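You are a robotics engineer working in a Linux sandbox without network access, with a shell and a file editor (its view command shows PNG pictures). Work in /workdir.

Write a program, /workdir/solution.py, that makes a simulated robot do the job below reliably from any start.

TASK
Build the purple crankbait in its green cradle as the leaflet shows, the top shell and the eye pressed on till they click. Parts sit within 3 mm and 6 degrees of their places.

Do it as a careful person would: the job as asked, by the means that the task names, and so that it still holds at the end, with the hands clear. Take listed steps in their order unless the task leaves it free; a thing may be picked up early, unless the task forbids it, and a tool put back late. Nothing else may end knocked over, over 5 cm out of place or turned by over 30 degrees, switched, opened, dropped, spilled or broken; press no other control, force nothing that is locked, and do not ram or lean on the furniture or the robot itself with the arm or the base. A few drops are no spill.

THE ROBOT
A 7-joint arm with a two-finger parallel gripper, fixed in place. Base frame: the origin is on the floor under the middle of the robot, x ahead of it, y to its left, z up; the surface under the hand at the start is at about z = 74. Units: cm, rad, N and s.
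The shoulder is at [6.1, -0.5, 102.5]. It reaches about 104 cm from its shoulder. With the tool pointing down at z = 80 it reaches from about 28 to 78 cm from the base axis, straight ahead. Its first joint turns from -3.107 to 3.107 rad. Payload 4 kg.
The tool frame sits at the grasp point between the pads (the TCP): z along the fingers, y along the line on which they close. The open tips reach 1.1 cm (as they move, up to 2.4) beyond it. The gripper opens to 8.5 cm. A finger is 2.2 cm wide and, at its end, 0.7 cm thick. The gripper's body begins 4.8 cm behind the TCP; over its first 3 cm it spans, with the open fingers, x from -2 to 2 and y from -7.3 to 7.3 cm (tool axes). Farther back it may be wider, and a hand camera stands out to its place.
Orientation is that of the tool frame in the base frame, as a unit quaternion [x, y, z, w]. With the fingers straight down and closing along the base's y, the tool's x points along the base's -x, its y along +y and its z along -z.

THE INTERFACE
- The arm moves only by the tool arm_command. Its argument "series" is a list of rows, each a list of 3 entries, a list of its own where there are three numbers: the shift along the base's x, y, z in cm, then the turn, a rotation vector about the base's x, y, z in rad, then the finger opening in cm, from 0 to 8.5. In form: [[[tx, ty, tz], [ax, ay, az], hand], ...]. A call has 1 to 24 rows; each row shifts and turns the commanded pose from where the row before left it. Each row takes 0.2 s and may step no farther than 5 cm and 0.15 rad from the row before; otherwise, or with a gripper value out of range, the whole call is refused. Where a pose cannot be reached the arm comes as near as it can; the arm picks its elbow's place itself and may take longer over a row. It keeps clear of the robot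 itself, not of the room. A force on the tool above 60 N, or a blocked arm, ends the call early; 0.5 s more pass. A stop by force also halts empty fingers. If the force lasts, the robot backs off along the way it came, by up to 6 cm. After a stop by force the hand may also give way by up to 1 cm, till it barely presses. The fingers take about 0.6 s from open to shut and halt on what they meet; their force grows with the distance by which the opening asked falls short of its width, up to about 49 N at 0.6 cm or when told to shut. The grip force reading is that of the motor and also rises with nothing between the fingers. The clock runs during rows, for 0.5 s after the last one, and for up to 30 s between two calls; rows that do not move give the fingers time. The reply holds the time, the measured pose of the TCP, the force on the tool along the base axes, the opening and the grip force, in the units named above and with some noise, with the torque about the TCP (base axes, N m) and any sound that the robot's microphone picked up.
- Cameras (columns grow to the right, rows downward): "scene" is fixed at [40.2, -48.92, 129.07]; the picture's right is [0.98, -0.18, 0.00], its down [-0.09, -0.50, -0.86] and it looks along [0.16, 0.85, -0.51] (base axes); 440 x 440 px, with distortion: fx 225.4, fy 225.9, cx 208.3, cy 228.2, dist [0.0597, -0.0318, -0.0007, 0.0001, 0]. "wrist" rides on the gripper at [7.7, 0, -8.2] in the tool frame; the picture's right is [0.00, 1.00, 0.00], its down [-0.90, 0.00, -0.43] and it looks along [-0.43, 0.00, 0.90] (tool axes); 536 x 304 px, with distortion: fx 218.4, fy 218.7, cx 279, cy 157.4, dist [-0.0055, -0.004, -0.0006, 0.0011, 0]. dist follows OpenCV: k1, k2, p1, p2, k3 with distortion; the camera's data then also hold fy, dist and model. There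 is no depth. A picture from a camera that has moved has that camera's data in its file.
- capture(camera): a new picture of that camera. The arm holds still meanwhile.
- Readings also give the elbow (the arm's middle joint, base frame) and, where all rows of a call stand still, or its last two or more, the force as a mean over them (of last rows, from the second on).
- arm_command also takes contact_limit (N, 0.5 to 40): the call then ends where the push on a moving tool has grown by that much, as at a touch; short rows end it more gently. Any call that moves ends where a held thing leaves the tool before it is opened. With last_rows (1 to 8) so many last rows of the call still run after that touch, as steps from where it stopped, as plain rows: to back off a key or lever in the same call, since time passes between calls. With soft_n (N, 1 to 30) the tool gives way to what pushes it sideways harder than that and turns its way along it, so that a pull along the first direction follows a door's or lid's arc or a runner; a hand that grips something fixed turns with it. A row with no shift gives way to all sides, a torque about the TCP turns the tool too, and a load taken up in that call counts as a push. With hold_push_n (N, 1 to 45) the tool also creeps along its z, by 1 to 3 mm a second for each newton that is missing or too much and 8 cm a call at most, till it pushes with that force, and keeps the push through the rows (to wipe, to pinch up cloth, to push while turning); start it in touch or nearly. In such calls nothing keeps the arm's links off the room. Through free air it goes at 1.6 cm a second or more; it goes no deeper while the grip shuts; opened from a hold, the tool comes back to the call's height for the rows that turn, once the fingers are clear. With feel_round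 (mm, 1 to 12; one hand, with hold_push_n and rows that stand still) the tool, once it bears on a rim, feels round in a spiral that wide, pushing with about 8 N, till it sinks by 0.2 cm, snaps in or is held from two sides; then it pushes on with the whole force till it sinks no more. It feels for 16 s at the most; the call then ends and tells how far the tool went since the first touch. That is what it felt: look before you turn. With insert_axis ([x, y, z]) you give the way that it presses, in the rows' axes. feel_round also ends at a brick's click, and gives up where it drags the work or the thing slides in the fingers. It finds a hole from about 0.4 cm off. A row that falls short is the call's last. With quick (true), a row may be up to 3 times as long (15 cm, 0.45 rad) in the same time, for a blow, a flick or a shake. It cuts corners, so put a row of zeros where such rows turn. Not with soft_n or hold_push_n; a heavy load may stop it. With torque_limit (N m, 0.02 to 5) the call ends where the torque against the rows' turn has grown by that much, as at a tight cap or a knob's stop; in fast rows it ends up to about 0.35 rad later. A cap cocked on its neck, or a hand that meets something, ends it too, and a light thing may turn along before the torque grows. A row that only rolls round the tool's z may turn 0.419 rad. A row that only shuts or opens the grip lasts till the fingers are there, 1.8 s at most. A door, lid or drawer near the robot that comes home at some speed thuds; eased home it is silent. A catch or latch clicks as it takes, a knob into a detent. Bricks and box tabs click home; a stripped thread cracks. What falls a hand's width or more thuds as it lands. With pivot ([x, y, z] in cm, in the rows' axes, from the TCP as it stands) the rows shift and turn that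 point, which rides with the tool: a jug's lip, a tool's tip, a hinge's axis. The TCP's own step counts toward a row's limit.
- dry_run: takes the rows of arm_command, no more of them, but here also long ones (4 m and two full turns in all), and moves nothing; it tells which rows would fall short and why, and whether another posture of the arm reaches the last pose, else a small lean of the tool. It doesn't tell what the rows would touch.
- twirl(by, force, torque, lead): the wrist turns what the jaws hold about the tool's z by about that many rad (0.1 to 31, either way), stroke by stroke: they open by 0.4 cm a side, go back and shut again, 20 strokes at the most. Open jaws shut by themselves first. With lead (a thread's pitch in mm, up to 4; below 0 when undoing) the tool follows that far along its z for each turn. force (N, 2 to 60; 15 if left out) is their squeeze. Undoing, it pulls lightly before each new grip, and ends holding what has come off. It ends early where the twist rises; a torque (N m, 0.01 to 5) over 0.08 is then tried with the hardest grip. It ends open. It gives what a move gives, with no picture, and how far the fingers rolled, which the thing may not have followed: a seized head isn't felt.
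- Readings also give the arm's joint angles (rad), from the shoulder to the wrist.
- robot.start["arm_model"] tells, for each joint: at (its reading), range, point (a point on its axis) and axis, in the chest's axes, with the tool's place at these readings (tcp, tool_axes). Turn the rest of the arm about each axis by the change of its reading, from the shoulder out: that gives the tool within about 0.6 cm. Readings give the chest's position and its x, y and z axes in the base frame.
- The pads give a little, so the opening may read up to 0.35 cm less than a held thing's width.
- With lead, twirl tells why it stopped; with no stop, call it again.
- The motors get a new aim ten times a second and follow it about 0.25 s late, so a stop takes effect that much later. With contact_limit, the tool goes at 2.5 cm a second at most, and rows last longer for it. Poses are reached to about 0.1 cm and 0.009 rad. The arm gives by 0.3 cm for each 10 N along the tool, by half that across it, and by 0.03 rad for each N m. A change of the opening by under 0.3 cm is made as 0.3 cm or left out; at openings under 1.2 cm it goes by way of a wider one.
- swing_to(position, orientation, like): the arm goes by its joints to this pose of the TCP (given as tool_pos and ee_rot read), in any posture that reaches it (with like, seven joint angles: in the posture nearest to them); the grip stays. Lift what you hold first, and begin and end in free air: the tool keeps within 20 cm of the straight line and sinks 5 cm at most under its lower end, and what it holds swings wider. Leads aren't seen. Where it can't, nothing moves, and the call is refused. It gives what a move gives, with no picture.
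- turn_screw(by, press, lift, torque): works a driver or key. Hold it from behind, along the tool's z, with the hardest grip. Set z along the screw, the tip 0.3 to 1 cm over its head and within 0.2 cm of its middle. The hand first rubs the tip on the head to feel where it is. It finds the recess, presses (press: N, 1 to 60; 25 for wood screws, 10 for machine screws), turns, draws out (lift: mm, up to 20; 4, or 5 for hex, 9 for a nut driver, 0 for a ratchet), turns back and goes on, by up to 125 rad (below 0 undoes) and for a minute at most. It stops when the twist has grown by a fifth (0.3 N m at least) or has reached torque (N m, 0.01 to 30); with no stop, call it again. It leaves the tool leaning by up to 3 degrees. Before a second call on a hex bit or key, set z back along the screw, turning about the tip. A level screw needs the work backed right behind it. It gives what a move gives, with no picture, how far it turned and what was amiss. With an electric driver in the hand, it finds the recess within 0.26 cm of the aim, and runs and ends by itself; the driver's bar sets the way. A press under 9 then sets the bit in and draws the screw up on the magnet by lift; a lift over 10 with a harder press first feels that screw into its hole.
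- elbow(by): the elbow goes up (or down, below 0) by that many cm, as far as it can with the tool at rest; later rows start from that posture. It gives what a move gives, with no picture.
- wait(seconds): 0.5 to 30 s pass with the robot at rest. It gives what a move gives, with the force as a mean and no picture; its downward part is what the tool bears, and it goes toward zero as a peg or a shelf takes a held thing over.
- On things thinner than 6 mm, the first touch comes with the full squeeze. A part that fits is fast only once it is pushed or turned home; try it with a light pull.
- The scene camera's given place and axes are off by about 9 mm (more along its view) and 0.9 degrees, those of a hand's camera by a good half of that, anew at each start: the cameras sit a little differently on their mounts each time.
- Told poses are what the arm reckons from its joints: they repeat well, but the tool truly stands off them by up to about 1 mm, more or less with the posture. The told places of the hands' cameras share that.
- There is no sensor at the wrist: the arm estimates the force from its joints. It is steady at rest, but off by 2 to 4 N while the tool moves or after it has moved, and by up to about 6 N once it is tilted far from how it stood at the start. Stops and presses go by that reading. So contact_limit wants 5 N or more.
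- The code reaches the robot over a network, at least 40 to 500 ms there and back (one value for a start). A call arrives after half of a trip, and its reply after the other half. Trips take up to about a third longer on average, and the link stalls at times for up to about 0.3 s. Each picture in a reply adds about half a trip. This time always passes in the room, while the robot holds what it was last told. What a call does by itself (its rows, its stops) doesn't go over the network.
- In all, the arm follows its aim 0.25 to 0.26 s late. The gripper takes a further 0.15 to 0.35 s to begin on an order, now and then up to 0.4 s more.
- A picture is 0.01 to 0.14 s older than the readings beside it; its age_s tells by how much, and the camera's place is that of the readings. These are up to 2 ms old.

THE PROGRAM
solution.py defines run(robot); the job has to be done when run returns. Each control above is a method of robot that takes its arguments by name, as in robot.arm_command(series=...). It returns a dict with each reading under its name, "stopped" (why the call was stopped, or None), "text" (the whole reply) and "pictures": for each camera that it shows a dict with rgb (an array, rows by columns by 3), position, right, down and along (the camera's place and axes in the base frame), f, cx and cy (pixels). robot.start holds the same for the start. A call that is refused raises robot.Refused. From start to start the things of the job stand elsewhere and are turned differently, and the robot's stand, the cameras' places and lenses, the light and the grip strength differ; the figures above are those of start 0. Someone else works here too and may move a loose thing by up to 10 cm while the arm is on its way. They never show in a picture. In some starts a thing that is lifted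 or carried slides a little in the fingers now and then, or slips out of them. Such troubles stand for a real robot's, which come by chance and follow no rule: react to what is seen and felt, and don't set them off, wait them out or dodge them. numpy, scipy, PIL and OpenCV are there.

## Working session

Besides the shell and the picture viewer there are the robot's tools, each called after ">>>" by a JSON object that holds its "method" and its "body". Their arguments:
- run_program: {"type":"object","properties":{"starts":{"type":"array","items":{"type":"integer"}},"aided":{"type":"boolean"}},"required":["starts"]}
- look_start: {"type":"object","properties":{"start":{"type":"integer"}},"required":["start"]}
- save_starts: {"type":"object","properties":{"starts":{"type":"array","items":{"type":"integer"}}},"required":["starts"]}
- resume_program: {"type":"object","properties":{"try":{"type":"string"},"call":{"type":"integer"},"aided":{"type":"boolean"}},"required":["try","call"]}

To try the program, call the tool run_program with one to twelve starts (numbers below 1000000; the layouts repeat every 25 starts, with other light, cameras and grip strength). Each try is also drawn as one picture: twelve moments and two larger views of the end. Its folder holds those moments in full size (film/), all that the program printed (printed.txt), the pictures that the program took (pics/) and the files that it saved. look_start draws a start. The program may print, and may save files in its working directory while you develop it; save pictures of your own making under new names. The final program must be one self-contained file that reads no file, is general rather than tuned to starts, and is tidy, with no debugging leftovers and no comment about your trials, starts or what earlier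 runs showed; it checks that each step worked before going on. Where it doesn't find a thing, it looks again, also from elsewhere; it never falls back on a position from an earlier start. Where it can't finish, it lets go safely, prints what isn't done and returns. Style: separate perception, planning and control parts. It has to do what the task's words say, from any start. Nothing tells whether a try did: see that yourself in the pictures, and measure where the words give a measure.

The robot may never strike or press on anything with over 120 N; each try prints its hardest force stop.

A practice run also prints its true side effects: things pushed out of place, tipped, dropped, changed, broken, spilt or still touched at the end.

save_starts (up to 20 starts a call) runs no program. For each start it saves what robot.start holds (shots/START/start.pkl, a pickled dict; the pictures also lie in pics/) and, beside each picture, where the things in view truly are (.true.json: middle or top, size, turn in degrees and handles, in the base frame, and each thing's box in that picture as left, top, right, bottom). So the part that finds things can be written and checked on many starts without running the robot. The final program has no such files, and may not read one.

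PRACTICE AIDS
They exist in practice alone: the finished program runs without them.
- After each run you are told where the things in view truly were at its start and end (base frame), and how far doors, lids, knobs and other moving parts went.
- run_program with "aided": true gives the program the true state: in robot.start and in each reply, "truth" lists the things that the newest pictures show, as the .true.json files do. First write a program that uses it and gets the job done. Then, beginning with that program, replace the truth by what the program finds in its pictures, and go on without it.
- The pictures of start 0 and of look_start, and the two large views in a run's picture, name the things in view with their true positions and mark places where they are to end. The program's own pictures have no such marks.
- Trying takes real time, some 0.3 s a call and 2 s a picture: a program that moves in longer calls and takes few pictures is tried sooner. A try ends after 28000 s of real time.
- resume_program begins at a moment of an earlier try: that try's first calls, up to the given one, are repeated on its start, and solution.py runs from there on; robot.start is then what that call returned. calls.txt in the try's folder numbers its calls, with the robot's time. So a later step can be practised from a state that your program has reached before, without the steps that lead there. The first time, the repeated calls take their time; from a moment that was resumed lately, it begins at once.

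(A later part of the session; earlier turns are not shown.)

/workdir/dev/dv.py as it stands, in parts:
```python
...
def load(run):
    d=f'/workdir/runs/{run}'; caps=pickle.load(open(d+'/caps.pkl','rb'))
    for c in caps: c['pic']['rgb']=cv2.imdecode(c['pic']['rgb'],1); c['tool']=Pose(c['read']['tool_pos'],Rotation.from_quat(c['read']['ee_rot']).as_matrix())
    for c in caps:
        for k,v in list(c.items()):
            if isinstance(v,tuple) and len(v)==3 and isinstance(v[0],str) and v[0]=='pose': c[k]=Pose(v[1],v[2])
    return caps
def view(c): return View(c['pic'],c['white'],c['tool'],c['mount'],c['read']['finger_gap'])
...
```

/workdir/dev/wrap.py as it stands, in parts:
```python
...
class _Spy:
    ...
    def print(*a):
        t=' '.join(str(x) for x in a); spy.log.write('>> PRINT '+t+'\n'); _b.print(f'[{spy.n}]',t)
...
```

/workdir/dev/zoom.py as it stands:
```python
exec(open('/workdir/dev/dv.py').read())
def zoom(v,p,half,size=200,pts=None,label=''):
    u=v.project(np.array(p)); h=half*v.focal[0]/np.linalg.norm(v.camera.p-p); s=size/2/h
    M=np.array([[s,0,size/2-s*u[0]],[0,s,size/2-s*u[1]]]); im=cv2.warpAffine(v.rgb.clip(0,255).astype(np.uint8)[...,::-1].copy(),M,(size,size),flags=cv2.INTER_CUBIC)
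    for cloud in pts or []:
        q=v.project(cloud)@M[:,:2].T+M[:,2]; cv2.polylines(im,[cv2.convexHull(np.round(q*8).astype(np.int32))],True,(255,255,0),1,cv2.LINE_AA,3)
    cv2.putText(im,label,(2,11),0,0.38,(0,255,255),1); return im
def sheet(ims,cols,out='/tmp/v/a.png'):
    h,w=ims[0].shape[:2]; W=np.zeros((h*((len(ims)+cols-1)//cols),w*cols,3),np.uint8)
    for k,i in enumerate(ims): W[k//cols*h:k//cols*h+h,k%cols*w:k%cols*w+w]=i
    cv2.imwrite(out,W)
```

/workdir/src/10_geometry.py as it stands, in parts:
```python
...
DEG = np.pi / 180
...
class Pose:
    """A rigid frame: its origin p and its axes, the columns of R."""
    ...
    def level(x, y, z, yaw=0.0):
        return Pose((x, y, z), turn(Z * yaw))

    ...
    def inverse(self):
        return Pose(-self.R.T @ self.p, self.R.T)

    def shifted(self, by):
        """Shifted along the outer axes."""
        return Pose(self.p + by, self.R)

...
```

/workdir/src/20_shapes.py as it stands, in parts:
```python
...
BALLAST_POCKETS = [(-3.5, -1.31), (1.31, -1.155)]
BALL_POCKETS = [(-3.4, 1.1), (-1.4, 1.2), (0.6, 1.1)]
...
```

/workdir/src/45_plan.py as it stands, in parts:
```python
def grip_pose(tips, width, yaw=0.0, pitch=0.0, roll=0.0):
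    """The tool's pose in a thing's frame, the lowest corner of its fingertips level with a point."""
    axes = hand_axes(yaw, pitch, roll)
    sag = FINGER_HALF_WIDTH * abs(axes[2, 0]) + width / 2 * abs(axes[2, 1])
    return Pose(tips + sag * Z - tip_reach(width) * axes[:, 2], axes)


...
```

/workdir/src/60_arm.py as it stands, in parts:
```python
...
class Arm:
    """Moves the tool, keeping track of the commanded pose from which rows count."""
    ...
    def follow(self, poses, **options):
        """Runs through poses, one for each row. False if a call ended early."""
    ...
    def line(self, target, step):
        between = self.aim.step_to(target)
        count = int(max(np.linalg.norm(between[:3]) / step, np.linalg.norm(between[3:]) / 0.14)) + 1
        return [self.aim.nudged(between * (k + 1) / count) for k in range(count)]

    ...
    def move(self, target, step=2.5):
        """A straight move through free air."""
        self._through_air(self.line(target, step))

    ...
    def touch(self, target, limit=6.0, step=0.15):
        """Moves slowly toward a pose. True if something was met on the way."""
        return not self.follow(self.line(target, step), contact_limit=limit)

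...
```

>>> {"method": "run_program", "body": {"starts": [0,2,4,5,6,7,8,9,10,11,12,13], "aided": true}}

```text
start 0: the program ran to its end; ended at 930 s after 524 calls; force stops 0; side effects: none; picture: runs/022_start0/film.png
truly, at the start (base frame, cm): lure cradle middle [65.6, 19.2, 75.2], turned -175.0 degrees; open lure shell middle [66.6, 52.0, 76.7], turned 83.0 degrees; rattle ball middle [60.6, -2.6, 76.5], turned -4.0 degrees; rattle ball middle [60.3, -7.6, 76.5], turned -4.0 degrees; rattle ball middle [59.9, -12.6, 76.5], turned -4.0 degrees; lead ballast middle [72.8, -3.4, 76.7], turned -4.0 degrees; lead ballast middle [72.4, -8.4, 76.7], turned -4.0 degrees; brass swivel middle [66.1, -2.9, 76.5], turned -4.0 degrees; brass swivel middle [65.8, -7.9, 76.5], turned -4.0 degrees; brass swivel middle [65.5, -12.9, 76.5], turned -4.0 degrees; diving lip middle [73.2, -14.9, 77.2], turned -4.0 degrees; top lure shell middle [74.8, 57.0, 75.9], turned 97.0 degrees; crankbait eye middle [61.9, -16.7, 76.3], turned -94.0 degrees
truly, at the end (base frame, cm): lure cradle middle [65.6, 19.2, 75.2], turned -175.0 degrees; open lure shell middle [65.7, 19.4, 76.7], turned -176.0 degrees; brass swivel middle [73.9, 19.9, 77.2], turned 5.0 degrees; brass swivel middle [66.7, 21.7, 77.2], turned 95.0 degrees; brass swivel middle [57.6, 18.7, 77.2], turned -176.0 degrees; diving lip middle [73.4, 22.9, 77.2], turned 49.0 degrees; top lure shell middle [65.7, 19.4, 77.9], turned -176.0 degrees; crankbait eye middle [71.9, 19.6, 78.6], turned -86.0 degrees; crankbait leaflet middle [91.3, 10.8, 87.3], turned -88.0 degrees; shell board middle [73.2, 46.8, 75.3], turned -86.0 degrees; fittings board middle [67.4, -8.9, 75.2], turned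 -94.0 degrees
[269] Trouble: the part slipped out of the fingers
[369] Trouble: the part slipped out of the fingers
[392] Trouble: the top shell is not where it was
[524] The crankbait is built.

start 2: the program ran to its end; ended at 664 s after 401 calls; force stops 0; side effects: none; picture: runs/022_start2/film.png
truly, at the start (base frame, cm): lure cradle middle [47.4, -50.1, 75.2], turned -154.0 degrees; open lure shell middle [61.0, -21.3, 76.7], turned -166.0 degrees; rattle ball middle [24.9, -56.2, 76.5], turned -51.0 degrees; rattle ball middle [21.0, -59.4, 76.5], turned -51.0 degrees; rattle ball middle [17.1, -62.5, 76.5], turned -51.0 degrees; lead ballast middle [32.5, -65.8, 76.7], turned -51.0 degrees; lead ballast middle [28.6, -68.9, 76.7], turned -51.0 degrees; brass swivel middle [28.4, -60.6, 76.5], turned -51.0 degrees; brass swivel middle [24.5, -63.7, 76.5], turned -51.0 degrees; brass swivel middle [20.6, -66.8, 76.5], turned -51.0 degrees; diving lip middle [24.3, -73.9, 77.2], turned -51.0 degrees; top lure shell middle [65.7, -30.8, 76.5], turned -144.0 degrees; crankbait eye middle [15.4, -66.7, 76.3], turned -141.0 degrees; fittings board middle [24.7, -65.6, 75.2], turned -141.0 degrees
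truly, at the end (base frame, cm): lure cradle middle [47.4, -50.1, 75.2], turned -154.0 degrees; brass swivel middle [55.1, -47.0, 77.2], turned 26.0 degrees; brass swivel middle [47.5, -47.8, 77.2], turned 116.0 degrees; diving lip middle [53.3, -44.2, 77.2], turned 72.0 degrees; top lure shell middle [47.5, -50.3, 77.9], turned -154.0 degrees; crankbait eye middle [53.2, -47.8, 78.6], turned -63.0 degrees; crankbait leaflet middle [64.1, -65.0, 87.3], turned -133.0 degrees; shell board middle [62.7, -26.7, 75.3], turned -144.0 degrees; fittings board middle [24.7, -65.6, 75.2], turned -141.0 degrees
[401] The crankbait is built.

start 4: the program ran to its end; ended at 729 s after 426 calls; force stops 0; side effects: none; picture: runs/022_start4/film.png
truly, at the start (base frame, cm): lure cradle middle [65.8, 25.9, 75.2], turned 11.0 degrees; open lure shell middle [55.2, 67.5, 76.3], turned 126.0 degrees; rattle ball middle [60.1, 6.7, 76.5], turned -14.0 degrees; rattle ball middle [58.9, 1.8, 76.5], turned -14.0 degrees; rattle ball middle [57.6, -3.0, 76.5], turned -14.0 degrees; lead ballast middle [71.9, 3.7, 76.7], turned -14.0 degrees; lead ballast middle [70.7, -1.2, 76.7], turned -14.0 degrees; brass swivel middle [65.5, 5.3, 76.5], turned -14.0 degrees; brass swivel middle [64.2, 0.5, 76.5], turned -14.0 degrees; brass swivel middle [63.0, -4.4, 76.5], turned -14.0 degrees; diving lip middle [70.3, -7.8, 77.2], turned -14.0 degrees; top lure shell middle [66.7, 54.8, 76.5], turned -112.0 degrees; crankbait eye middle [58.8, -7.4, 76.3], turned -104.0 degrees; fittings board middle [65.6, -0.9, 75.2], turned -104.0 degrees
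truly, at the end (base frame, cm): lure cradle middle [65.8, 25.9, 75.2], turned 11.0 degrees; open lure shell middle [66.0, 25.9, 76.7], turned 11.0 degrees; brass swivel middle [57.9, 24.5, 77.2], turned -169.0 degrees; brass swivel middle [65.3, 23.5, 77.2], turned -79.0 degrees; diving lip middle [58.7, 21.4, 77.2], turned -123.0 degrees; top lure shell middle [66.0, 25.9, 77.9], turned 11.0 degrees; crankbait eye middle [59.9, 24.9, 78.6], turned -80.0 degrees; fittings board middle [65.6, -1.0, 75.2], turned -104.0 degrees; crankbait leaflet middle [91.7, 32.9, 87.3], turned -90.0 degrees; shell board middle [62.1, 56.6, 75.3], turned -112.0 degrees
[426] The crankbait is built.

start 5: the program ran to its end; ended at 693 s after 435 calls; force stops 0; side effects: none; picture: runs/022_start5/film.png
truly, at the start (base frame, cm): lure cradle middle [42.4, -49.1, 75.2], turned -31.0 degrees; open lure shell middle [78.3, -30.1, 76.7], turned -144.0 degrees; rattle ball middle [17.1, -65.6, 76.5], turned -29.0 degrees; lead ballast middle [32.6, -62.7, 76.7], turned -29.0 degrees; lead ballast middle [30.2, -67.1, 76.7], turned -29.0 degrees; brass swivel middle [26.7, -59.5, 76.5], turned -29.0 degrees; brass swivel middle [24.3, -63.9, 76.5], turned -29.0 degrees; brass swivel middle [21.9, -68.2, 76.5], turned -29.0 degrees; diving lip middle [28.1, -73.3, 77.2], turned -29.0 degrees; top lure shell middle [81.9, -37.6, 76.5], turned -149.0 degrees; crankbait eye middle [17.1, -70.1, 76.3], turned -119.0 degrees; shell board middle [81.0, -33.8, 75.3], turned -144.0 degrees
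truly, at the end (base frame, cm): lure cradle middle [42.4, -49.1, 75.2], turned -31.0 degrees; open lure shell middle [42.5, -49.2, 76.7], turned -31.0 degrees; brass swivel middle [35.6, -44.9, 77.2], turned 148.0 degrees; brass swivel middle [49.6, -53.4, 77.2], turned -31.0 degrees; diving lip middle [34.3, -47.7, 77.2], turned -166.0 degrees; top lure shell middle [42.5, -49.2, 77.9], turned -31.0 degrees; crankbait eye middle [37.3, -45.9, 78.6], turned -121.0 degrees; fittings board middle [25.3, -65.5, 75.2], turned -119.0 degrees; crankbait leaflet middle [63.7, -67.6, 87.3], turned -133.0 degrees
[435] The crankbait is built.

start 6: the program ran to its end; ended at 1024 s after 606 calls; force stops 0; side effects: none; picture: runs/022_start6/film.png
truly, at the start (base frame, cm): lure cradle middle [35.8, 58.8, 75.2], turned -122.0 degrees; open lure shell middle [6.9, 75.6, 76.2], turned -52.0 degrees; rattle ball middle [48.8, 38.8, 76.5], turned 32.0 degrees; rattle ball middle [51.5, 34.5, 76.5], turned 32.0 degrees; rattle ball middle [54.2, 30.3, 76.5], turned 32.0 degrees; lead ballast middle [59.1, 45.3, 76.7], turned 32.0 degrees; lead ballast middle [61.8, 41.1, 76.7], turned 32.0 degrees; brass swivel middle [53.5, 41.7, 76.5], turned 32.0 degrees; brass swivel middle [56.1, 37.5, 76.5], turned 32.0 degrees; brass swivel middle [58.8, 33.3, 76.5], turned 32.0 degrees; diving lip middle [66.3, 36.2, 77.2], turned 32.0 degrees; top lure shell middle [20.9, 78.4, 76.5], turned -34.0 degrees; crankbait eye middle [58.2, 28.1, 76.3], turned -58.0 degrees; fittings board middle [58.1, 37.5, 75.2], turned -58.0 degrees
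truly, at the end (base frame, cm): lure cradle middle [35.8, 58.8, 75.2], turned -122.0 degrees; open lure shell middle [35.8, 59.0, 76.7], turned -121.0 degrees; rattle ball middle [38.5, 61.3, 77.2], turned 58.0 degrees; rattle ball middle [37.6, 59.5, 77.2], turned 59.0 degrees; rattle ball middle [36.5, 57.9, 77.2], turned 59.0 degrees; lead ballast middle [36.6, 62.7, 77.2], turned 59.0 degrees; lead ballast middle [34.1, 58.5, 77.2], turned 59.0 degrees; brass swivel middle [40.3, 65.9, 77.2], turned 58.0 degrees; brass swivel middle [55.8, 35.3, 75.6], turned -161.0 degrees; brass swivel middle [58.7, 33.0, 76.5], turned 33.0 degrees; diving lip middle [66.1, 36.0, 77.2], turned 33.0 degrees; top lure shell middle [20.9, 78.4, 76.5], turned -34.0 degrees; crankbait eye middle [58.0, 27.9, 76.3], turned -57.0 degrees; fittings board middle [57.9, 37.3, 75.2], turned -57.0 degrees
[241] Trouble: the part slipped out of the fingers
[278] Trouble: the fingers do not get down beside a swivel
[306] Trouble: the fingers do not get down beside a swivel
[334] Trouble: the fingers do not get down beside a swivel
[367] Trouble: the fingers do not get down beside a swivel
[396] Trouble: the fingers do not get down beside a swivel
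[424] Trouble: the fingers do not get down beside a swivel
[456] Trouble: the fingers do not get down beside a swivel
[485] Trouble: the fingers do not get down beside a swivel
[518] Trouble: the fingers do not get down beside a swivel
[549] Trouble: the fingers do not get down beside a swivel
[578] Trouble: the fingers do not get down beside a swivel
[599] Trouble: a swivel cannot be brought into its seat
[606] Not done: one swivel is not in its seat; one swivel is not in its seat; one diving lip is not in its seat; one eye is not in its seat; the top shell is not pressed on; the eye is not pressed in.

start 7: the program ran to its end; ended at 695 s after 407 calls; force stops 0; side effects: crankbait does not stay where it was left; picture: runs/022_start7/film.png
truly, at the start (base frame, cm): lure cradle middle [67.4, 9.0, 75.2], turned -175.0 degrees; open lure shell middle [64.1, 38.8, 76.6], turned 146.0 degrees; rattle ball middle [62.5, -6.2, 76.5], turned -4.0 degrees; rattle ball middle [62.1, -11.1, 76.5], turned -4.0 degrees; rattle ball middle [61.7, -16.1, 76.5], turned -4.0 degrees; lead ballast middle [74.7, -7.1, 76.7], turned -4.0 degrees; lead ballast middle [74.3, -12.1, 76.7], turned -4.0 degrees; brass swivel middle [68.0, -6.6, 76.5], turned -4.0 degrees; brass swivel middle [67.6, -11.6, 76.5], turned -4.0 degrees; brass swivel middle [67.2, -16.5, 76.5], turned -4.0 degrees; diving lip middle [75.0, -18.6, 77.2], turned -4.0 degrees; top lure shell middle [74.7, 47.3, 76.5], turned -58.0 degrees; crankbait eye middle [63.6, -20.3, 76.3], turned -94.0 degrees; fittings board middle [69.2, -12.7, 75.2], turned -94.0 degrees
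truly, at the end (base frame, cm): lure cradle middle [67.4, 9.0, 75.2], turned -175.0 degrees; open lure shell middle [67.6, 9.1, 76.7], turned -175.0 degrees; brass swivel middle [75.8, 9.7, 77.2], turned 5.0 degrees; brass swivel middle [68.4, 11.4, 77.2], turned 96.0 degrees; brass swivel middle [59.5, 8.3, 77.2], turned -174.0 degrees; diving lip middle [75.2, 12.8, 77.2], turned 51.0 degrees; top lure shell middle [67.6, 9.1, 77.9], turned -174.0 degrees; crankbait eye middle [73.8, 9.5, 78.6], turned -83.0 degrees; crankbait leaflet middle [96.6, 17.8, 87.3], turned -90.0 degrees; fittings board middle [69.2, -12.6, 75.2], turned -94.0 degrees; shell board middle [70.4, 44.7, 75.3], turned -58.0 degrees
[407] The crankbait is built.

start 8: the program ran to its end; ended at 832 s after 455 calls; force stops 0; side effects: none; picture: runs/022_start8/film.png
truly, at the start (base frame, cm): lure cradle middle [56.4, -7.1, 75.2], turned 160.0 degrees; open lure shell middle [51.3, 19.6, 76.1], turned 178.0 degrees; rattle ball middle [45.2, -37.1, 76.5], turned 28.0 degrees; rattle ball middle [47.6, -41.5, 76.5], turned 28.0 degrees; rattle ball middle [49.9, -45.9, 76.5], turned 28.0 degrees; lead ballast middle [55.9, -31.3, 76.7], turned 28.0 degrees; lead ballast middle [58.3, -35.7, 76.7], turned 28.0 degrees; brass swivel middle [50.1, -34.5, 76.5], turned 28.0 degrees; brass swivel middle [52.4, -38.9, 76.5], turned 28.0 degrees; brass swivel middle [54.8, -43.3, 76.5], turned 28.0 degrees; diving lip middle [62.4, -40.9, 77.2], turned 28.0 degrees; top lure shell middle [65.1, 17.9, 76.5], turned -97.0 degrees; crankbait eye middle [53.7, -48.4, 76.3], turned -62.0 degrees; fittings board middle [54.4, -39.0, 75.2], turned -62.0 degrees; crankbait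 leaflet middle [84.1, -4.1, 87.3], turned -91.0 degrees
truly, at the end (base frame, cm): lure cradle middle [56.4, -7.1, 75.2], turned 160.0 degrees; open lure shell middle [56.6, -7.0, 76.7], turned 159.0 degrees; brass swivel middle [64.2, -10.2, 77.2], turned -21.0 degrees; brass swivel middle [58.4, -5.3, 77.2], turned 69.0 degrees; brass swivel middle [49.1, -4.1, 77.2], turned 158.0 degrees; diving lip middle [64.9, -7.2, 77.2], turned 25.0 degrees; top lure shell middle [56.6, -7.0, 77.9], turned 159.0 degrees; crankbait eye middle [62.3, -9.5, 78.6], turned -111.0 degrees; crankbait leaflet middle [84.1, -4.1, 87.3], turned -91.0 degrees; shell board middle [60.1, 18.5, 75.3], turned -97.0 degrees; fittings board middle [54.4, -39.0, 75.2], turned -62.0 degrees
[92] Trouble: the part slipped out of the fingers
[455] The crankbait is built.

start 9: the program ran to its end; ended at 617 s after 405 calls; force stops 0; side effects: none; picture: runs/022_start9/film.png
truly, at the start (base frame, cm): lure cradle middle [64.7, -1.9, 75.2], turned 82.0 degrees; open lure shell middle [48.0, 18.2, 76.1], turned 163.0 degrees; rattle ball middle [52.2, -23.2, 76.5], turned -15.0 degrees; rattle ball middle [50.9, -28.0, 76.5], turned -15.0 degrees; rattle ball middle [49.6, -32.9, 76.5], turned -15.0 degrees; lead ballast middle [64.0, -26.4, 76.7], turned -15.0 degrees; lead ballast middle [62.7, -31.2, 76.7], turned -15.0 degrees; brass swivel middle [57.6, -24.6, 76.5], turned -15.0 degrees; brass swivel middle [56.3, -29.5, 76.5], turned -15.0 degrees; brass swivel middle [55.0, -34.3, 76.5], turned -15.0 degrees; diving lip middle [62.2, -37.8, 77.2], turned -15.0 degrees; top lure shell middle [62.5, 24.6, 76.5], turned 92.0 degrees; shell board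 middle [56.1, 25.9, 75.3], turned -91.0 degrees
truly, at the end (base frame, cm): lure cradle middle [64.7, -1.9, 75.2], turned 82.0 degrees; open lure shell middle [64.8, -1.8, 76.7], turned 82.0 degrees; brass swivel middle [63.5, -9.9, 77.2], turned -98.0 degrees; brass swivel middle [66.9, -3.3, 77.2], turned -8.0 degrees; diving lip middle [66.5, -10.0, 77.2], turned -55.0 degrees; top lure shell middle [64.8, -1.8, 77.9], turned 82.0 degrees; crankbait eye middle [63.8, -7.9, 78.6], turned -8.0 degrees; crankbait leaflet middle [85.1, -0.5, 87.3], turned -92.0 degrees; fittings board middle [57.6, -30.9, 75.2], turned -105.0 degrees; shell board middle [56.1, 25.9, 75.3], turned -91.0 degrees
[405] The crankbait is built.

start 10: the program ran to its end; ended at 994 s after 594 calls; force stops 0; side effects: none; picture: runs/022_start10/film.png
truly, at the start (base frame, cm): lure cradle middle [58.7, 9.2, 75.2], turned 28.0 degrees; open lure shell middle [51.6, 44.7, 76.4], turned -25.0 degrees; rattle ball middle [54.0, -10.6, 76.5], turned -4.0 degrees; rattle ball middle [53.7, -15.6, 76.5], turned -4.0 degrees; rattle ball middle [53.3, -20.6, 76.5], turned -4.0 degrees; lead ballast middle [66.2, -11.5, 76.7], turned -4.0 degrees; lead ballast middle [65.8, -16.5, 76.7], turned -4.0 degrees; brass swivel middle [59.2, -16.0, 76.5], turned -4.0 degrees; brass swivel middle [58.8, -21.0, 76.5], turned -4.0 degrees; diving lip middle [66.6, -23.0, 77.2], turned -4.0 degrees; top lure shell middle [62.0, 31.5, 76.3], turned -155.0 degrees; crankbait eye middle [55.2, -24.7, 76.3], turned -94.0 degrees; fittings board middle [60.8, -17.1, 75.2], turned -94.0 degrees
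truly, at the end (base frame, cm): lure cradle middle [58.7, 9.2, 75.2], turned 28.0 degrees; open lure shell middle [58.8, 9.2, 76.7], turned 28.0 degrees; rattle ball middle [55.3, 8.5, 77.2], turned 28.0 degrees; lead ballast middle [56.3, 6.5, 77.2], turned 28.0 degrees; brass swivel middle [51.3, 5.6, 77.2], turned -152.0 degrees; brass swivel middle [56.4, -19.6, 75.6], turned -173.0 degrees; diving lip middle [66.6, -23.1, 77.2], turned -4.0 degrees; top lure shell middle [62.0, 31.5, 76.3], turned -155.0 degrees; crankbait eye middle [55.3, -24.8, 76.3], turned -94.0 degrees; fittings board middle [60.8, -17.2, 75.2], turned -94.0 degrees; crankbait leaflet middle [85.2, 5.9, 87.3], turned -91.0 degrees
[228] Trouble: the part slipped out of the fingers
[331] Trouble: the part slipped out of the fingers
[366] Trouble: the fingers shut to 0.59 cm on a part 0.90 cm wide
[387] Trouble: a swivel lies where it cannot be gripped
[407] Trouble: a swivel lies where it cannot be gripped
[427] Trouble: a swivel lies where it cannot be gripped
[447] Trouble: a swivel lies where it cannot be gripped
[467] Trouble: a swivel lies where it cannot be gripped
[487] Trouble: a swivel lies where it cannot be gripped
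[507] Trouble: a swivel lies where it cannot be gripped
[527] Trouble: a swivel lies where it cannot be gripped
[547] Trouble: a swivel lies where it cannot be gripped
[567] Trouble: a swivel lies where it cannot be gripped
[587] Trouble: a swivel cannot be brought into its seat
[594] Not done: one swivel is not in its seat; one diving lip is not in its seat; one eye is not in its seat; the top shell is not pressed on; the eye is not pressed in.

start 11: the program ran to its end; ended at 708 s after 393 calls; force stops 0; side effects: none; picture: runs/022_start11/film.png
truly, at the start (base frame, cm): lure cradle middle [40.5, -45.5, 75.2], turned 105.0 degrees; open lure shell middle [55.5, -20.4, 76.6], turned 71.0 degrees; rattle ball middle [18.7, -57.3, 76.5], turned -45.0 degrees; rattle ball middle [15.2, -60.8, 76.5], turned -45.0 degrees; lead ballast middle [27.4, -65.8, 76.7], turned -45.0 degrees; lead ballast middle [23.9, -69.4, 76.7], turned -45.0 degrees; brass swivel middle [22.6, -61.1, 76.5], turned -45.0 degrees; diving lip middle [20.2, -74.9, 77.2], turned -45.0 degrees; top lure shell middle [63.7, -31.6, 76.5], turned -126.0 degrees
truly, at the end (base frame, cm): lure cradle middle [40.5, -45.5, 75.2], turned 105.0 degrees; open lure shell middle [40.6, -45.5, 76.7], turned 105.0 degrees; brass swivel middle [42.6, -53.6, 77.2], turned -75.0 degrees; brass swivel middle [43.1, -46.0, 77.2], turned 14.0 degrees; brass swivel middle [38.5, -37.7, 77.2], turned 105.0 degrees; diving lip middle [45.5, -52.5, 77.2], turned -31.0 degrees; top lure shell middle [40.6, -45.5, 77.9], turned 105.0 degrees; crankbait eye middle [42.0, -51.6, 78.6], turned -165.0 degrees; crankbait leaflet middle [60.5, -65.3, 87.3], turned -135.0 degrees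; fittings board middle [19.6, -66.6, 75.2], turned -135.0 degrees; shell board middle [59.6, -28.6, 75.3], turned -126.0 degrees
[393] The crankbait is built.

start 12: the program ran to its end; ended at 870 s after 538 calls; force stops 0; side effects: none; picture: runs/022_start12/film.png
truly, at the start (base frame, cm): lure cradle middle [34.7, -56.1, 75.2], turned -82.0 degrees; open lure shell middle [68.7, -53.9, 76.5], turned -19.0 degrees; rattle ball middle [13.8, -56.6, 76.5], turned -89.0 degrees; rattle ball middle [8.8, -56.7, 76.5], turned -89.0 degrees; rattle ball middle [3.8, -56.7, 76.5], turned -89.0 degrees; lead ballast middle [14.0, -68.8, 76.7], turned -89.0 degrees; lead ballast middle [9.0, -68.8, 76.7], turned -89.0 degrees; brass swivel middle [13.9, -62.1, 76.5], turned -89.0 degrees; brass swivel middle [8.9, -62.2, 76.5], turned -89.0 degrees; brass swivel middle [3.9, -62.3, 76.5], turned -89.0 degrees; diving lip middle [2.5, -70.2, 77.2], turned -89.0 degrees; top lure shell middle [65.2, -68.0, 76.4], turned -51.0 degrees; crankbait eye middle [-0.2, -59.0, 76.3], turned -179.0 degrees; fittings board middle [7.9, -63.9, 75.2], turned -179.0 degrees
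truly, at the end (base frame, cm): lure cradle middle [34.7, -56.1, 75.2], turned -83.0 degrees; open lure shell middle [34.8, -56.2, 76.7], turned -82.0 degrees; brass swivel middle [33.9, -48.1, 77.2], turned 98.0 degrees; brass swivel middle [32.4, -55.5, 77.2], turned -172.0 degrees; brass swivel middle [36.0, -64.3, 77.2], turned -83.0 degrees; diving lip middle [30.9, -48.8, 77.2], turned 143.0 degrees; top lure shell middle [34.8, -56.2, 77.9], turned -82.0 degrees; crankbait eye middle [34.2, -50.0, 78.6], turned -171.0 degrees; shell board middle [62.3, -60.5, 75.3], turned 153.0 degrees; fittings board middle [7.8, -63.9, 75.2], turned -179.0 degrees; crankbait leaflet middle [34.0, -86.5, 87.3], turned -180.0 degrees
[56] Trouble: the part slipped out of the fingers
[346] Trouble: the part slipped out of the fingers
[430] Trouble: the part slipped out of the fingers
[538] The crankbait is built.

start 13: the program ran to its end; ended at 766 s after 437 calls; force stops 0; side effects: none; picture: runs/022_start13/film.png
truly, at the start (base frame, cm): lure cradle middle [38.5, 57.3, 75.2], turned 126.0 degrees; open lure shell middle [8.7, 81.9, 76.6], turned 70.0 degrees; rattle ball middle [48.2, 38.8, 76.5], turned 36.0 degrees; rattle ball middle [51.1, 34.8, 76.5], turned 36.0 degrees; rattle ball middle [54.1, 30.7, 76.5], turned 36.0 degrees; lead ballast middle [58.1, 45.9, 76.7], turned 36.0 degrees; lead ballast middle [61.1, 41.9, 76.7], turned 36.0 degrees; brass swivel middle [52.7, 42.0, 76.5], turned 36.0 degrees; brass swivel middle [55.6, 38.0, 76.5], turned 36.0 degrees; brass swivel middle [58.6, 33.9, 76.5], turned 36.0 degrees; diving lip middle [65.8, 37.3, 77.2], turned 36.0 degrees; top lure shell middle [22.5, 83.5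, 76.5], turned -71.0 degrees; crankbait eye middle [58.2, 28.7, 76.3], turned -54.0 degrees; fittings board middle [57.6, 38.1, 75.2], turned -54.0 degrees
truly, at the end (base frame, cm): lure cradle middle [38.6, 57.3, 75.2], turned 126.0 degrees; open lure shell middle [38.7, 57.5, 76.7], turned 126.0 degrees; brass swivel middle [43.4, 50.7, 77.2], turned -56.0 degrees; brass swivel middle [41.2, 57.9, 77.2], turned 36.0 degrees; brass swivel middle [33.8, 64.0, 77.2], turned 129.0 degrees; diving lip middle [45.6, 52.8, 77.2], turned -9.0 degrees; top lure shell middle [38.7, 57.5, 77.9], turned 126.0 degrees; crankbait eye middle [42.2, 52.4, 78.6], turned 36.0 degrees; fittings board middle [57.6, 38.2, 75.2], turned -54.0 degrees; crankbait leaflet middle [58.3, 78.1, 87.3], turned -45.0 degrees; shell board middle [17.8, 81.9, 75.3], turned -71.0 degrees
[437] The crankbait is built.
```

```bash
cd /workdir; cat > dev/t9.py <<'EOF'
exec(open('/workdir/dev/dv.py').read())
for d in sorted(glob.glob('/workdir/runs/'+sys.argv[1]),key=lambda d:int(d.split('start')[-1])):
    caps=load(d.split('/')[-1]); L=caps[-1]['open shell']; seq={}
    for c in caps:
        stage='E' if 'end' in c['tag'] else 'P' if 'eye' in c['tag'] else 'T' if 'lay_top' in c['tag'] else 'o'
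        for t in c['truth'] or []:
            for name,pk in (('lead ballast',BALLAST_POCKETS),('rattle ball',BALL_POCKETS)):
                if t['name']!=name: continue
                q=L.inverse()(t['centre'])
                for k,p in enumerate(pk):
                    if np.linalg.norm(q-[*p,0])<.45:
                        s=seq.setdefault(name[:4]+str(k),[]); v=f"{stage}{t['tilt']}"
                        if not s or s[-1]!=v: s.append(v)
    print(d.split('start')[-1],' | '.join(k+' '+' '.join(v[-9:]) for k,v in seq.items()))
EOF
python dev/t9.py '022_*'
```

```text
0 lead0 T16 o16 T16 o16 T16 T15 P15 P14 E14 | lead1 T12 o12 T12 o12 T12 T8 P10 P11 E11 | ratt0 o2 o3 T3 o3 T3 o3 T3 | ratt1 o2 o3 T3 o3 T3 o3 T3 | ratt2 o1 o0 T0 o0 T0 o0 T0
2 lead0 o16 o15 o17 o15 o16 o15 T15 P15 E15 | lead1 o2 o15 o13 o15 o14 o15 T15 P14 E14 | ratt0 o1 o2 o10 o11 T11 | ratt1 o3 o4 o10 T10 P10 P7 E7 | ratt2 o5 o4 o16 o7 o8 T8 P8 P5 E5
4 lead0 o15 o16 o17 o15 T15 | lead1 o15 o16 o10 o15 T15 | ratt0 o3 o2 o3 o2 T2 | ratt1 o7 o6 o5 T5 | ratt2 o7 o6 T6
5 lead0 o4 o7 o15 o14 T14 P14 E14 | lead1 o15 T15 P15 E15 | ratt0 o2 o5 o4 T4 | ratt1 o1 o2 T2 | ratt2 o2 o1 T1 P1 E1
6 lead0 o15 o6 E6 | ratt0 o5 E5 | lead1 o11 E11 | ratt1 o9 E9 | ratt2 o5 E5
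7 lead0 o15 T15 | lead1 o3 o6 o10 o13 o11 T11 | ratt0 o1 o2 T2 | ratt1 o2 T2 | ratt2 o1 o2 T2
8 lead0 o9 o15 o10 o8 o7 o6 o15 o16 T16 | ratt0 o2 o10 T10 | lead1 o134 o132 o135 T135 | ratt1 o4 o5 T5 | ratt2 o5 T5
9 lead0 o12 o15 o14 o15 o14 T14 | lead1 o15 o14 o15 o14 T14 | ratt0 o1 o3 o4 T4 | ratt1 o2 o3 o4 T4 | ratt2 o6 o7 o8 o9 T9
10 lead0 o8 o11 o14 E14 | lead1 o15 o11 o15 | ratt0 o1 o2 o3 E3 | ratt1 o7 o8 o6 | ratt2 o0 o1
11 lead0 o15 o13 o11 o12 o13 T13 T15 P15 E15 | lead1 o15 o17 o16 o17 o14 T14 T19 P15 E15 | ratt0 o20 o19 T19 | ratt1 o3 o4 o1 T1 | ratt2 o6 o5 T5
12 lead0 o15 T15 o15 T15 | lead1 o15 T15 o15 T15 | ratt0 o1 T1 o1 T1 | ratt1 o0 o1 o2 T2 o2 T2 | ratt2 o2 o3 T3 o3 T3
13 lead0 o15 o2 o12 o15 o14 T14 | lead1 o15 o11 o15 T15 | ratt0 o2 o1 o5 o3 o2 T2 | ratt1 o2 o5 o4 T4 | ratt2 o21 o22 o21 o20 T20
```

```bash
cd /workdir; cat > solution.py <<'EOF'
def run(robot):
    last={}; out={}
    for k in range(70):
        t0=robot.wait(seconds=0.5 if k<45 else 4)['time_s']
        r=robot.capture(camera='wrist')
        for i,t in enumerate(r['truth']):
            s=f"{t['centre'][0]},{t['centre'][1]},{t['centre'][2]} y{t['yaw']:.0f} t{t['tilt']}"
            if last.get(i)!=s: out.setdefault(f"{i}{t['name']}",[]).append(f"[{t0:.0f}] {s}")
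            last[i]=s
    for k,v in out.items():
        if len(v)>1 or 'lead' in k: print(k,' '.join(v[:60]))
EOF
```

```text
(no output)
```

>>> {"method": "resume_program", "body": {"try": "015_start1", "call": 383, "aided": true}}

```text
start 1: the program ran to its end; ended at 853 s after 140 calls; force stops 0; side effects: none; picture: runs/023_start1/film.png
truly, at the start (base frame, cm): lure cradle middle [53.8, -5.3, 75.2], turned -73.0 degrees; open lure shell middle [54.2, 26.3, 76.7], turned -110.0 degrees; rattle ball middle [51.2, -29.6, 76.5], turned 8.0 degrees; rattle ball middle [52.0, -34.6, 76.5], turned 8.0 degrees; rattle ball middle [52.7, -39.5, 76.5], turned 8.0 degrees; lead ballast middle [63.3, -27.8, 76.7], turned 8.0 degrees; lead ballast middle [64.0, -32.8, 76.7], turned 8.0 degrees; brass swivel middle [56.7, -28.8, 76.5], turned 8.0 degrees; brass swivel middle [57.4, -33.8, 76.5], turned 8.0 degrees; brass swivel middle [58.1, -38.7, 76.5], turned 8.0 degrees; diving lip middle [66.2, -39.1, 77.2], turned 8.0 degrees; top lure shell middle [62.6, 27.5, 76.4], turned 67.0 degrees; crankbait eye middle [55.4, -43.1, 76.3], turned -82.0 degrees
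truly, at the end (base frame, cm): lure cradle middle [53.8, -5.3, 75.2], turned -73.0 degrees; open lure shell middle [54.0, -5.3, 76.7], turned -73.0 degrees; brass swivel middle [51.7, 2.6, 77.2], turned 107.0 degrees; brass swivel middle [51.4, -5.0, 77.2], turned -162.0 degrees; diving lip middle [48.7, 1.4, 77.2], turned 152.0 degrees; top lure shell middle [54.0, -5.3, 77.9], turned -73.0 degrees; crankbait eye middle [52.3, 0.7, 78.6], turned -163.0 degrees; shell board middle [57.1, 23.4, 75.3], turned -110.0 degrees; crankbait leaflet middle [85.5, -16.9, 87.3], turned -86.0 degrees; fittings board middle [59.2, -34.5, 75.2], turned -82.0 degrees
2lead ballast [662] 51.7,-2.3,77.2 y-74 t15
3lead ballast [662] 53.2,-7.0,77.2 y-73 t27 [663] 53.2,-6.9,77.2 y-73 t26 [665] 53.3,-6.9,77.2 y-73 t9 [666] 53.2,-6.9,77.2 y-73 t25 [668] 53.2,-6.9,77.2 y-73 t27 [671] 53.3,-6.9,77.2 y-73 t18 [672] 53.2,-6.9,77.2 y-73 t22 [674] 53.2,-6.9,77.2 y-73 t27 [675] 53.2,-6.9,77.2 y-73 t25 [677] 53.3,-6.9,77.2 y-73 t10 [678] 53.2,-6.9,77.2 y-73 t28 [680] 53.3,-6.9,77.2 y-73 t15 [681] 53.2,-7.0,77.2 y-73 t29 [683] 53.3,-6.9,77.2 y-73 t17 [684] 53.3,-6.9,77.2 y-73 t10 [686] 53.3,-6.9,77.2 y-73 t13 [687] 53.2,-7.0,77.2 y-73 t29 [689] 53.3,-6.9,77.2 y-73 t14 [690] 53.3,-6.9,77.2 y-73 t9 [692] 53.2,-7.0,77.2 y-73 t29 [693] 53.2,-6.9,77.2 y-73 t27 [695] 53.2,-6.9,77.2 y-73 t26 [696] 53.2,-6.9,77.2 y-73 t27 [698] 53.2,-6.9,77.2 y-73 t20 [699] 53.3,-6.9,77.2 y-73 t9 [701] 53.2,-6.9,77.2 y-73 t19 [702] 53.2,-6.9,77.2 y-73 t29 [704] 53.2,-6.9,77.2 y-73 t22 [705] 53.3,-6.9,77.2 y-73 t11 [707] 53.2,-6.9,77.2 y-73 t29 [708] 53.2,-6.9,77.2 y-73 t26 [710] 53.3,-6.9,77.2 y-73 t14 [711] 53.3,-6.9,77.2 y-73 t10 [713] 53.3,-6.9,77.2 y-73 t11 [714] 53.2,-6.9,77.2 y-73 t25 [716] 53.3,-6.9,77.2 y-73 t9 [717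] 53.2,-6.9,77.2 y-73 t29 [719] 53.3,-6.9,77.2 y-73 t9 [720] 53.2,-6.9,77.2 y-73 t21 [722] 53.2,-6.9,77.2 y-73 t27 [723] 53.2,-6.9,77.2 y-73 t25 [725] 53.3,-6.9,77.2 y-73 t10 [726] 53.2,-6.9,77.2 y-73 t28 [733] 53.3,-6.9,77.2 y-73 t15
```

```bash
cd /workdir; cat > dev/x11.py <<'EOF'

def run(robot):
    arm=Arm(robot)
    def watch(tag,n):
        out=[]
        for k in range(n):
            t0=robot.wait(seconds=0.5)['time_s']; out.append([t['tilt'] for t in robot.capture(camera='wrist')['truth'] if 'lead' in t['name']])
        print(tag,t0,np.array(out).T.tolist())
    watch('before',3)
    t=Pose.level(53.85,-4.9,78.52,-73*DEG); t=min((t*grip_pose(np.zeros(3),0,a) for a in (0,np.pi)),key=arm.pose.angle)
    arm.opening=0; arm.move(t.shifted(Z*2)); watch('over',3); arm.touch(t.shifted(-Z*.7)); watch('touch',4)
    arm.follow([arm.aim.shifted(-.4*Z)]); print(arm.force); watch('pressed',6)
    arm.follow(arm.line(arm.aim.shifted(Z*1.2),.1)); watch('lifted',8)
EOF
cat src/*.py dev/x11.py > solution.py
```

```text
(no output)
```

>>> {"method": "resume_program", "body": {"try": "015_start1", "call": 382, "aided": true}}

```text
start 1: the program ran to its end; ended at 706 s after 52 calls; force stops 0; side effects: none; picture: runs/024_start1/film.png
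truly, at the start (base frame, cm): lure cradle middle [53.8, -5.3, 75.2], turned -73.0 degrees; open lure shell middle [54.2, 26.3, 76.7], turned -110.0 degrees; rattle ball middle [51.2, -29.6, 76.5], turned 8.0 degrees; rattle ball middle [52.0, -34.6, 76.5], turned 8.0 degrees; rattle ball middle [52.7, -39.5, 76.5], turned 8.0 degrees; lead ballast middle [63.3, -27.8, 76.7], turned 8.0 degrees; lead ballast middle [64.0, -32.8, 76.7], turned 8.0 degrees; brass swivel middle [56.7, -28.8, 76.5], turned 8.0 degrees; brass swivel middle [57.4, -33.8, 76.5], turned 8.0 degrees; brass swivel middle [58.1, -38.7, 76.5], turned 8.0 degrees; diving lip middle [66.2, -39.1, 77.2], turned 8.0 degrees; top lure shell middle [62.6, 27.5, 76.4], turned 67.0 degrees; crankbait eye middle [55.4, -43.1, 76.3], turned -82.0 degrees
truly, at the end (base frame, cm): lure cradle middle [53.8, -5.3, 75.2], turned -73.0 degrees; open lure shell middle [54.0, -5.3, 76.7], turned -73.0 degrees; brass swivel middle [51.5, -5.0, 77.2], turned -162.0 degrees; brass swivel middle [56.4, -13.1, 77.2], turned -73.0 degrees; diving lip middle [48.7, 1.4, 77.2], turned 153.0 degrees; top lure shell middle [54.0, -5.3, 77.9], turned -73.0 degrees; shell board middle [57.1, 23.4, 75.3], turned -110.0 degrees; fittings board middle [59.2, -34.5, 75.2], turned -82.0 degrees; crankbait leaflet middle [85.5, -16.9, 87.3], turned -86.0 degrees
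before 664.5 [[15, 15, 15], [21, 26, 16]]
over 670.9 [[15, 15, 15], [26, 24, 10]]
touch 681.1 [[15, 15, 15, 15], [28, 29, 17, 15]]
[-2.2  0.1  8.5]
pressed 690.9 [[15, 15, 15, 15, 15, 15], [28, 15, 16, 28, 9, 28]]
lifted 706.1 [[15, 15, 15, 15, 15, 15, 15, 15], [28, 27, 9, 29, 23, 10, 28, 20]]
```

```bash
cd /workdir; cat > dev/tr.sh <<'EOF'
#!/bin/bash
# tr.sh run from to [regex] : trace lines between two call numbers
awk -v a=$2 -v b=$3 '/^[0-9]/{n=$1} n>=a && n<=b' /workdir/runs/$1/log.txt | sed -e "s/'contact_limit'/CL/; s/stopped in row \([0-9]*\): the force on the tool changed.*/TOUCH/; s/mean force.*//; s/ q3 .* q7 [-0-9.]*//; s/arm_c t[0-9.]* //; s/'//g; s/  */ /g; s/\[0\.[0-9]s\]//; s/^>> //" | grep -E "${4:-^[a-zA-Z_]|TOUCH}" | cut -c1-${5:-200}
EOF
chmod +x dev/tr.sh; dev/tr.sh 022_start6 241 400 'sightings|_grip|TOUCH|PRINT'; echo; dev/tr.sh 022_start10 331 390 'sightings|_grip|TOUCH|PRINT'
cat > dev/z1.py <<'EOF'
# z1.py run call x y half [n] : zooms of the last n captures before a call
exec(open('/workdir/dev/zoom.py').read())
ims=[]
for a in sys.argv[1:]:
    run,call,x,y,z,half,n=a.split(','); caps=[c for c in load(run) if c['n']<=int(call)][-int(n):]
    ims+=[zoom(view(c),np.array([x,y,z],float),float(half),260,label='%s #%d'%(run[-7:],c['n'])) for c in caps]
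    print([(t['name'][:12],t['centre'],t['yaw'],t['tilt'],t['foot_top_z']) for t in caps[-1]['truth'] or [] if np.hypot(t['centre'][0]-float(x),t['centre'][1]-float(y))<2.5 and max(t['size'])<18])
sheet(ims,min(len(ims),6 if len(ims)%3==0 else 4))
EOF
python dev/z1.py 022_start6,278,56.6,35.6,75.6,4,3 022_start10,366,57.3,-19.5,75.6,4,3
```

```text
PRINT Trouble: the part slipped out of the fingers
_sightings(swivel@[55.32 36.98 81.07] y0 p0 r0, ., [55.32 36.98 74. ], 19, 0.30) = S(0.50 [56.81 35.8 75.68] y-161 p0 r0) S(0.45 [56.82 35.8 75.67] y-161 p-1 r-1) S(0.39 [56.8 35.8 75.68] y19 p0 r0) 
_sightings(swivel@[55.32 36.98 81.07] y0 p0 r0, ., [56.81 35.8 75.68], 3.50, 0.20) = S(0.59 [56.75 35.8 75.68] y-161 p0 r0) S(0.55 [56.76 35.81 75.69] y-160 p1 r-7) S(0.46 [56.78 35.81 75.68] y18 p0 r
seating_grip(swivel@[56.75 35.8 75.68] y-161 p0 r0, [-1.09 -1.36 0. ] y-90 p0 r0) = Grip(c6.8 [-0.29 -0. 2.26] y180 p12 r180 w0.90 s2.20 hold [-0.29 -0. 2.26] y180 p12 r180) 
276 {CL: 6.0, d: [-0.0, -0.01, -3.2], g: 2.2} p[56.92, 35.99, 78.74] F[0.7, 1.1, 4.2] gap 2.24/0.6 TOUCH
PRINT Trouble: the fingers do not get down beside a swivel
_sightings(swivel@[56.75 35.8 75.68] y-161 p0 r0, ., [56.75 35.8 75.68], 3.50, 0.20) = S(0.59 [56.77 35.76 75.66] y-161 p0 r0) S(0.55 [56.77 35.77 75.67] y-160 p1 r-9) S(0.47 [56.78 35.78 75.66] y18 p
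seating_grip(swivel@[56.77 35.76 75.66] y-161 p0 r0, [-1.09 -1.36 0. ] y-90 p0 r0) = Grip(c5.1 [-0.6 0. 2.2] y0 p-4 r180 w0.90 s2.20 hold [-0.6 -0. 2.2] y0 p-4 r180) 
304 {CL: 6.0, d: [-0.0, -0.0, -3.19], g: 2.2} p[57.34, 36.01, 78.72] F[-0.7, -0.2, 3.6] gap 2.24/0.0 TOUCH
PRINT Trouble: the fingers do not get down beside a swivel
_sightings(swivel@[56.77 35.76 75.66] y-161 p0 r0, ., [56.77 35.76 75.66], 3.50, 0.20) = S(0.59 [56.78 35.74 75.69] y-161 p0 r0) S(0.56 [56.78 35.75 75.7 ] y-161 p-0 r-12) S(0.46 [56.79 35.77 75.69] y
seating_grip(swivel@[56.78 35.74 75.69] y-161 p0 r0, [-1.09 -1.36 0. ] y-90 p0 r0) = Grip(c11.6 [-0.44 0. 2.23] y180 p8 r180 w0.90 s2.20 hold [-0.44 0. 2.23] y180 p8 r180) 
332 {CL: 6.0, d: [0.0, -0.0, -3.2], g: 2.2} p[57.22, 36.0, 78.77] F[-0.8, -0.7, 3.7] gap 2.24/0.2 TOUCH
PRINT Trouble: the fingers do not get down beside a swivel
_sightings(swivel@[56.78 35.74 75.69] y-161 p0 r0, ., [56.78 35.74 75.69], 3.50, 0.20) = S(0.59 [56.74 35.74 75.71] y-160 p0 r0) S(0.56 [56.75 35.74 75.68] y-161 p1 r-14) S(0.46 [56.78 35.77 75.71] y1
seating_grip(swivel@[56.74 35.74 75.71] y-160 p0 r0, [-1.09 -1.36 0. ] y-90 p0 r0) = Grip(c12.9 [ 0.94 -0. 2.28] y180 p40 r180 w0.90 s2.20 hold [ 0.94 -0. 2.28] y180 p40 r180) 
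365 {CL: 6.0, d: [0.0, -0.01, -3.21], g: 2.2} p[55.84, 35.51, 78.78] F[-1.2, -1.9, 3.0] gap 2.24/0.1 TOUCH
PRINT Trouble: the fingers do not get down beside a swivel
_sightings(swivel@[56.74 35.74 75.71] y-160 p0 r0, ., [56.74 35.74 75.71], 3.50, 0.20) = S(0.59 [56.78 35.73 75.69] y-160 p0 r0) S(0.56 [56.78 35.73 75.68] y-161 p-0 r-16) S(0.47 [56.78 35.75 75.69] y
seating_grip(swivel@[56.78 35.73 75.69] y-160 p0 r0, [-1.09 -1.36 0. ] y-90 p0 r0) = Grip(c14.2 [-0.29 0. 2.26] y-0 p-12 r180 w0.90 s1.60 hold [-0.29 0. 2.26] y-0 p-12 r180) 
394 {CL: 6.0, d: [-0.0, -0.0, -3.2], g: 1.6} p[57.0, 35.84, 78.8] F[-0.8, -0.1, 4.1] gap 1.63/0.0 TOUCH
PRINT Trouble: the fingers do not get down beside a swivel

PRINT Trouble: the part slipped out of the fingers
_sightings(swivel@[ 59.64 -17.3 81.13] y0 p0 r0, ., [ 59.64 -17.3 74. ], 19, 0.30) = S(0.48 [ 57.24 -18.96 75.59] y-174 p0 r0) S(0.46 [ 57.23 -18.96 75.8 ] y-174 p2 r-1) S(0.41 [ 57.23 -18.96 75.59] y
_sightings(swivel@[ 59.64 -17.3 81.13] y0 p0 r0, ., [ 57.24 -18.96 75.59], 3.50, 0.20) = S(0.57 [ 57.21 -18.98 75.71] y-173 p2 r14) S(0.56 [ 57.2 -18.98 75.59] y-173 p0 r0) S(0.46 [ 57.24 -18.98 75.59
seating_grip(swivel@[ 57.21 -18.98 75.71] y-173 p2 r14, [7.22 0. 0. ] y0 p0 r0) = Grip(c3.6 [-0.19 0.53 2.09] y-0 p-2 r166 w0.90 s1.60 hold [-0.19 -0. 2.16] y-0 p-2 r180) 
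363 {CL: 6.0, d: [0.0, -0.0, -3.2], g: 1.6} p[57.45, -18.93, 78.11] F[0.9, 1.3, 1.7] gap 1.57/0.1 TOUCH
PRINT Trouble: the fingers shut to 0.59 cm on a part 0.90 cm wide
_sightings(swivel@[ 57.21 -18.98 75.71] y-173 p2 r14, ., [ 57.21 -18.98 75.71], 3.50, 0.20) = S(0.59 [ 57.3 -19.46 75.61] y-174 p0 r0) S(0.58 [ 57.35 -19.47 75.76] y-173 p2 r-3) S(0.44 [ 57.34 -19.46 
seating_grip(swivel@[ 57.3 -19.46 75.61] y-174 p0 r0, [7.22 0. 0. ] y0 p0 r0) = None 
turning_grip(swivel@[ 57.3 -19.46 75.61] y-174 p0 r0) = None 
PRINT Trouble: a swivel lies where it cannot be gripped
[('brass swivel', [55.9, 35.5, 75.6], -161.0, 45, [75.0, 76.3])]
[('brass swivel', [56.3, -19.1, 75.6], -173.0, 135, [75.0, 76.3])]
```

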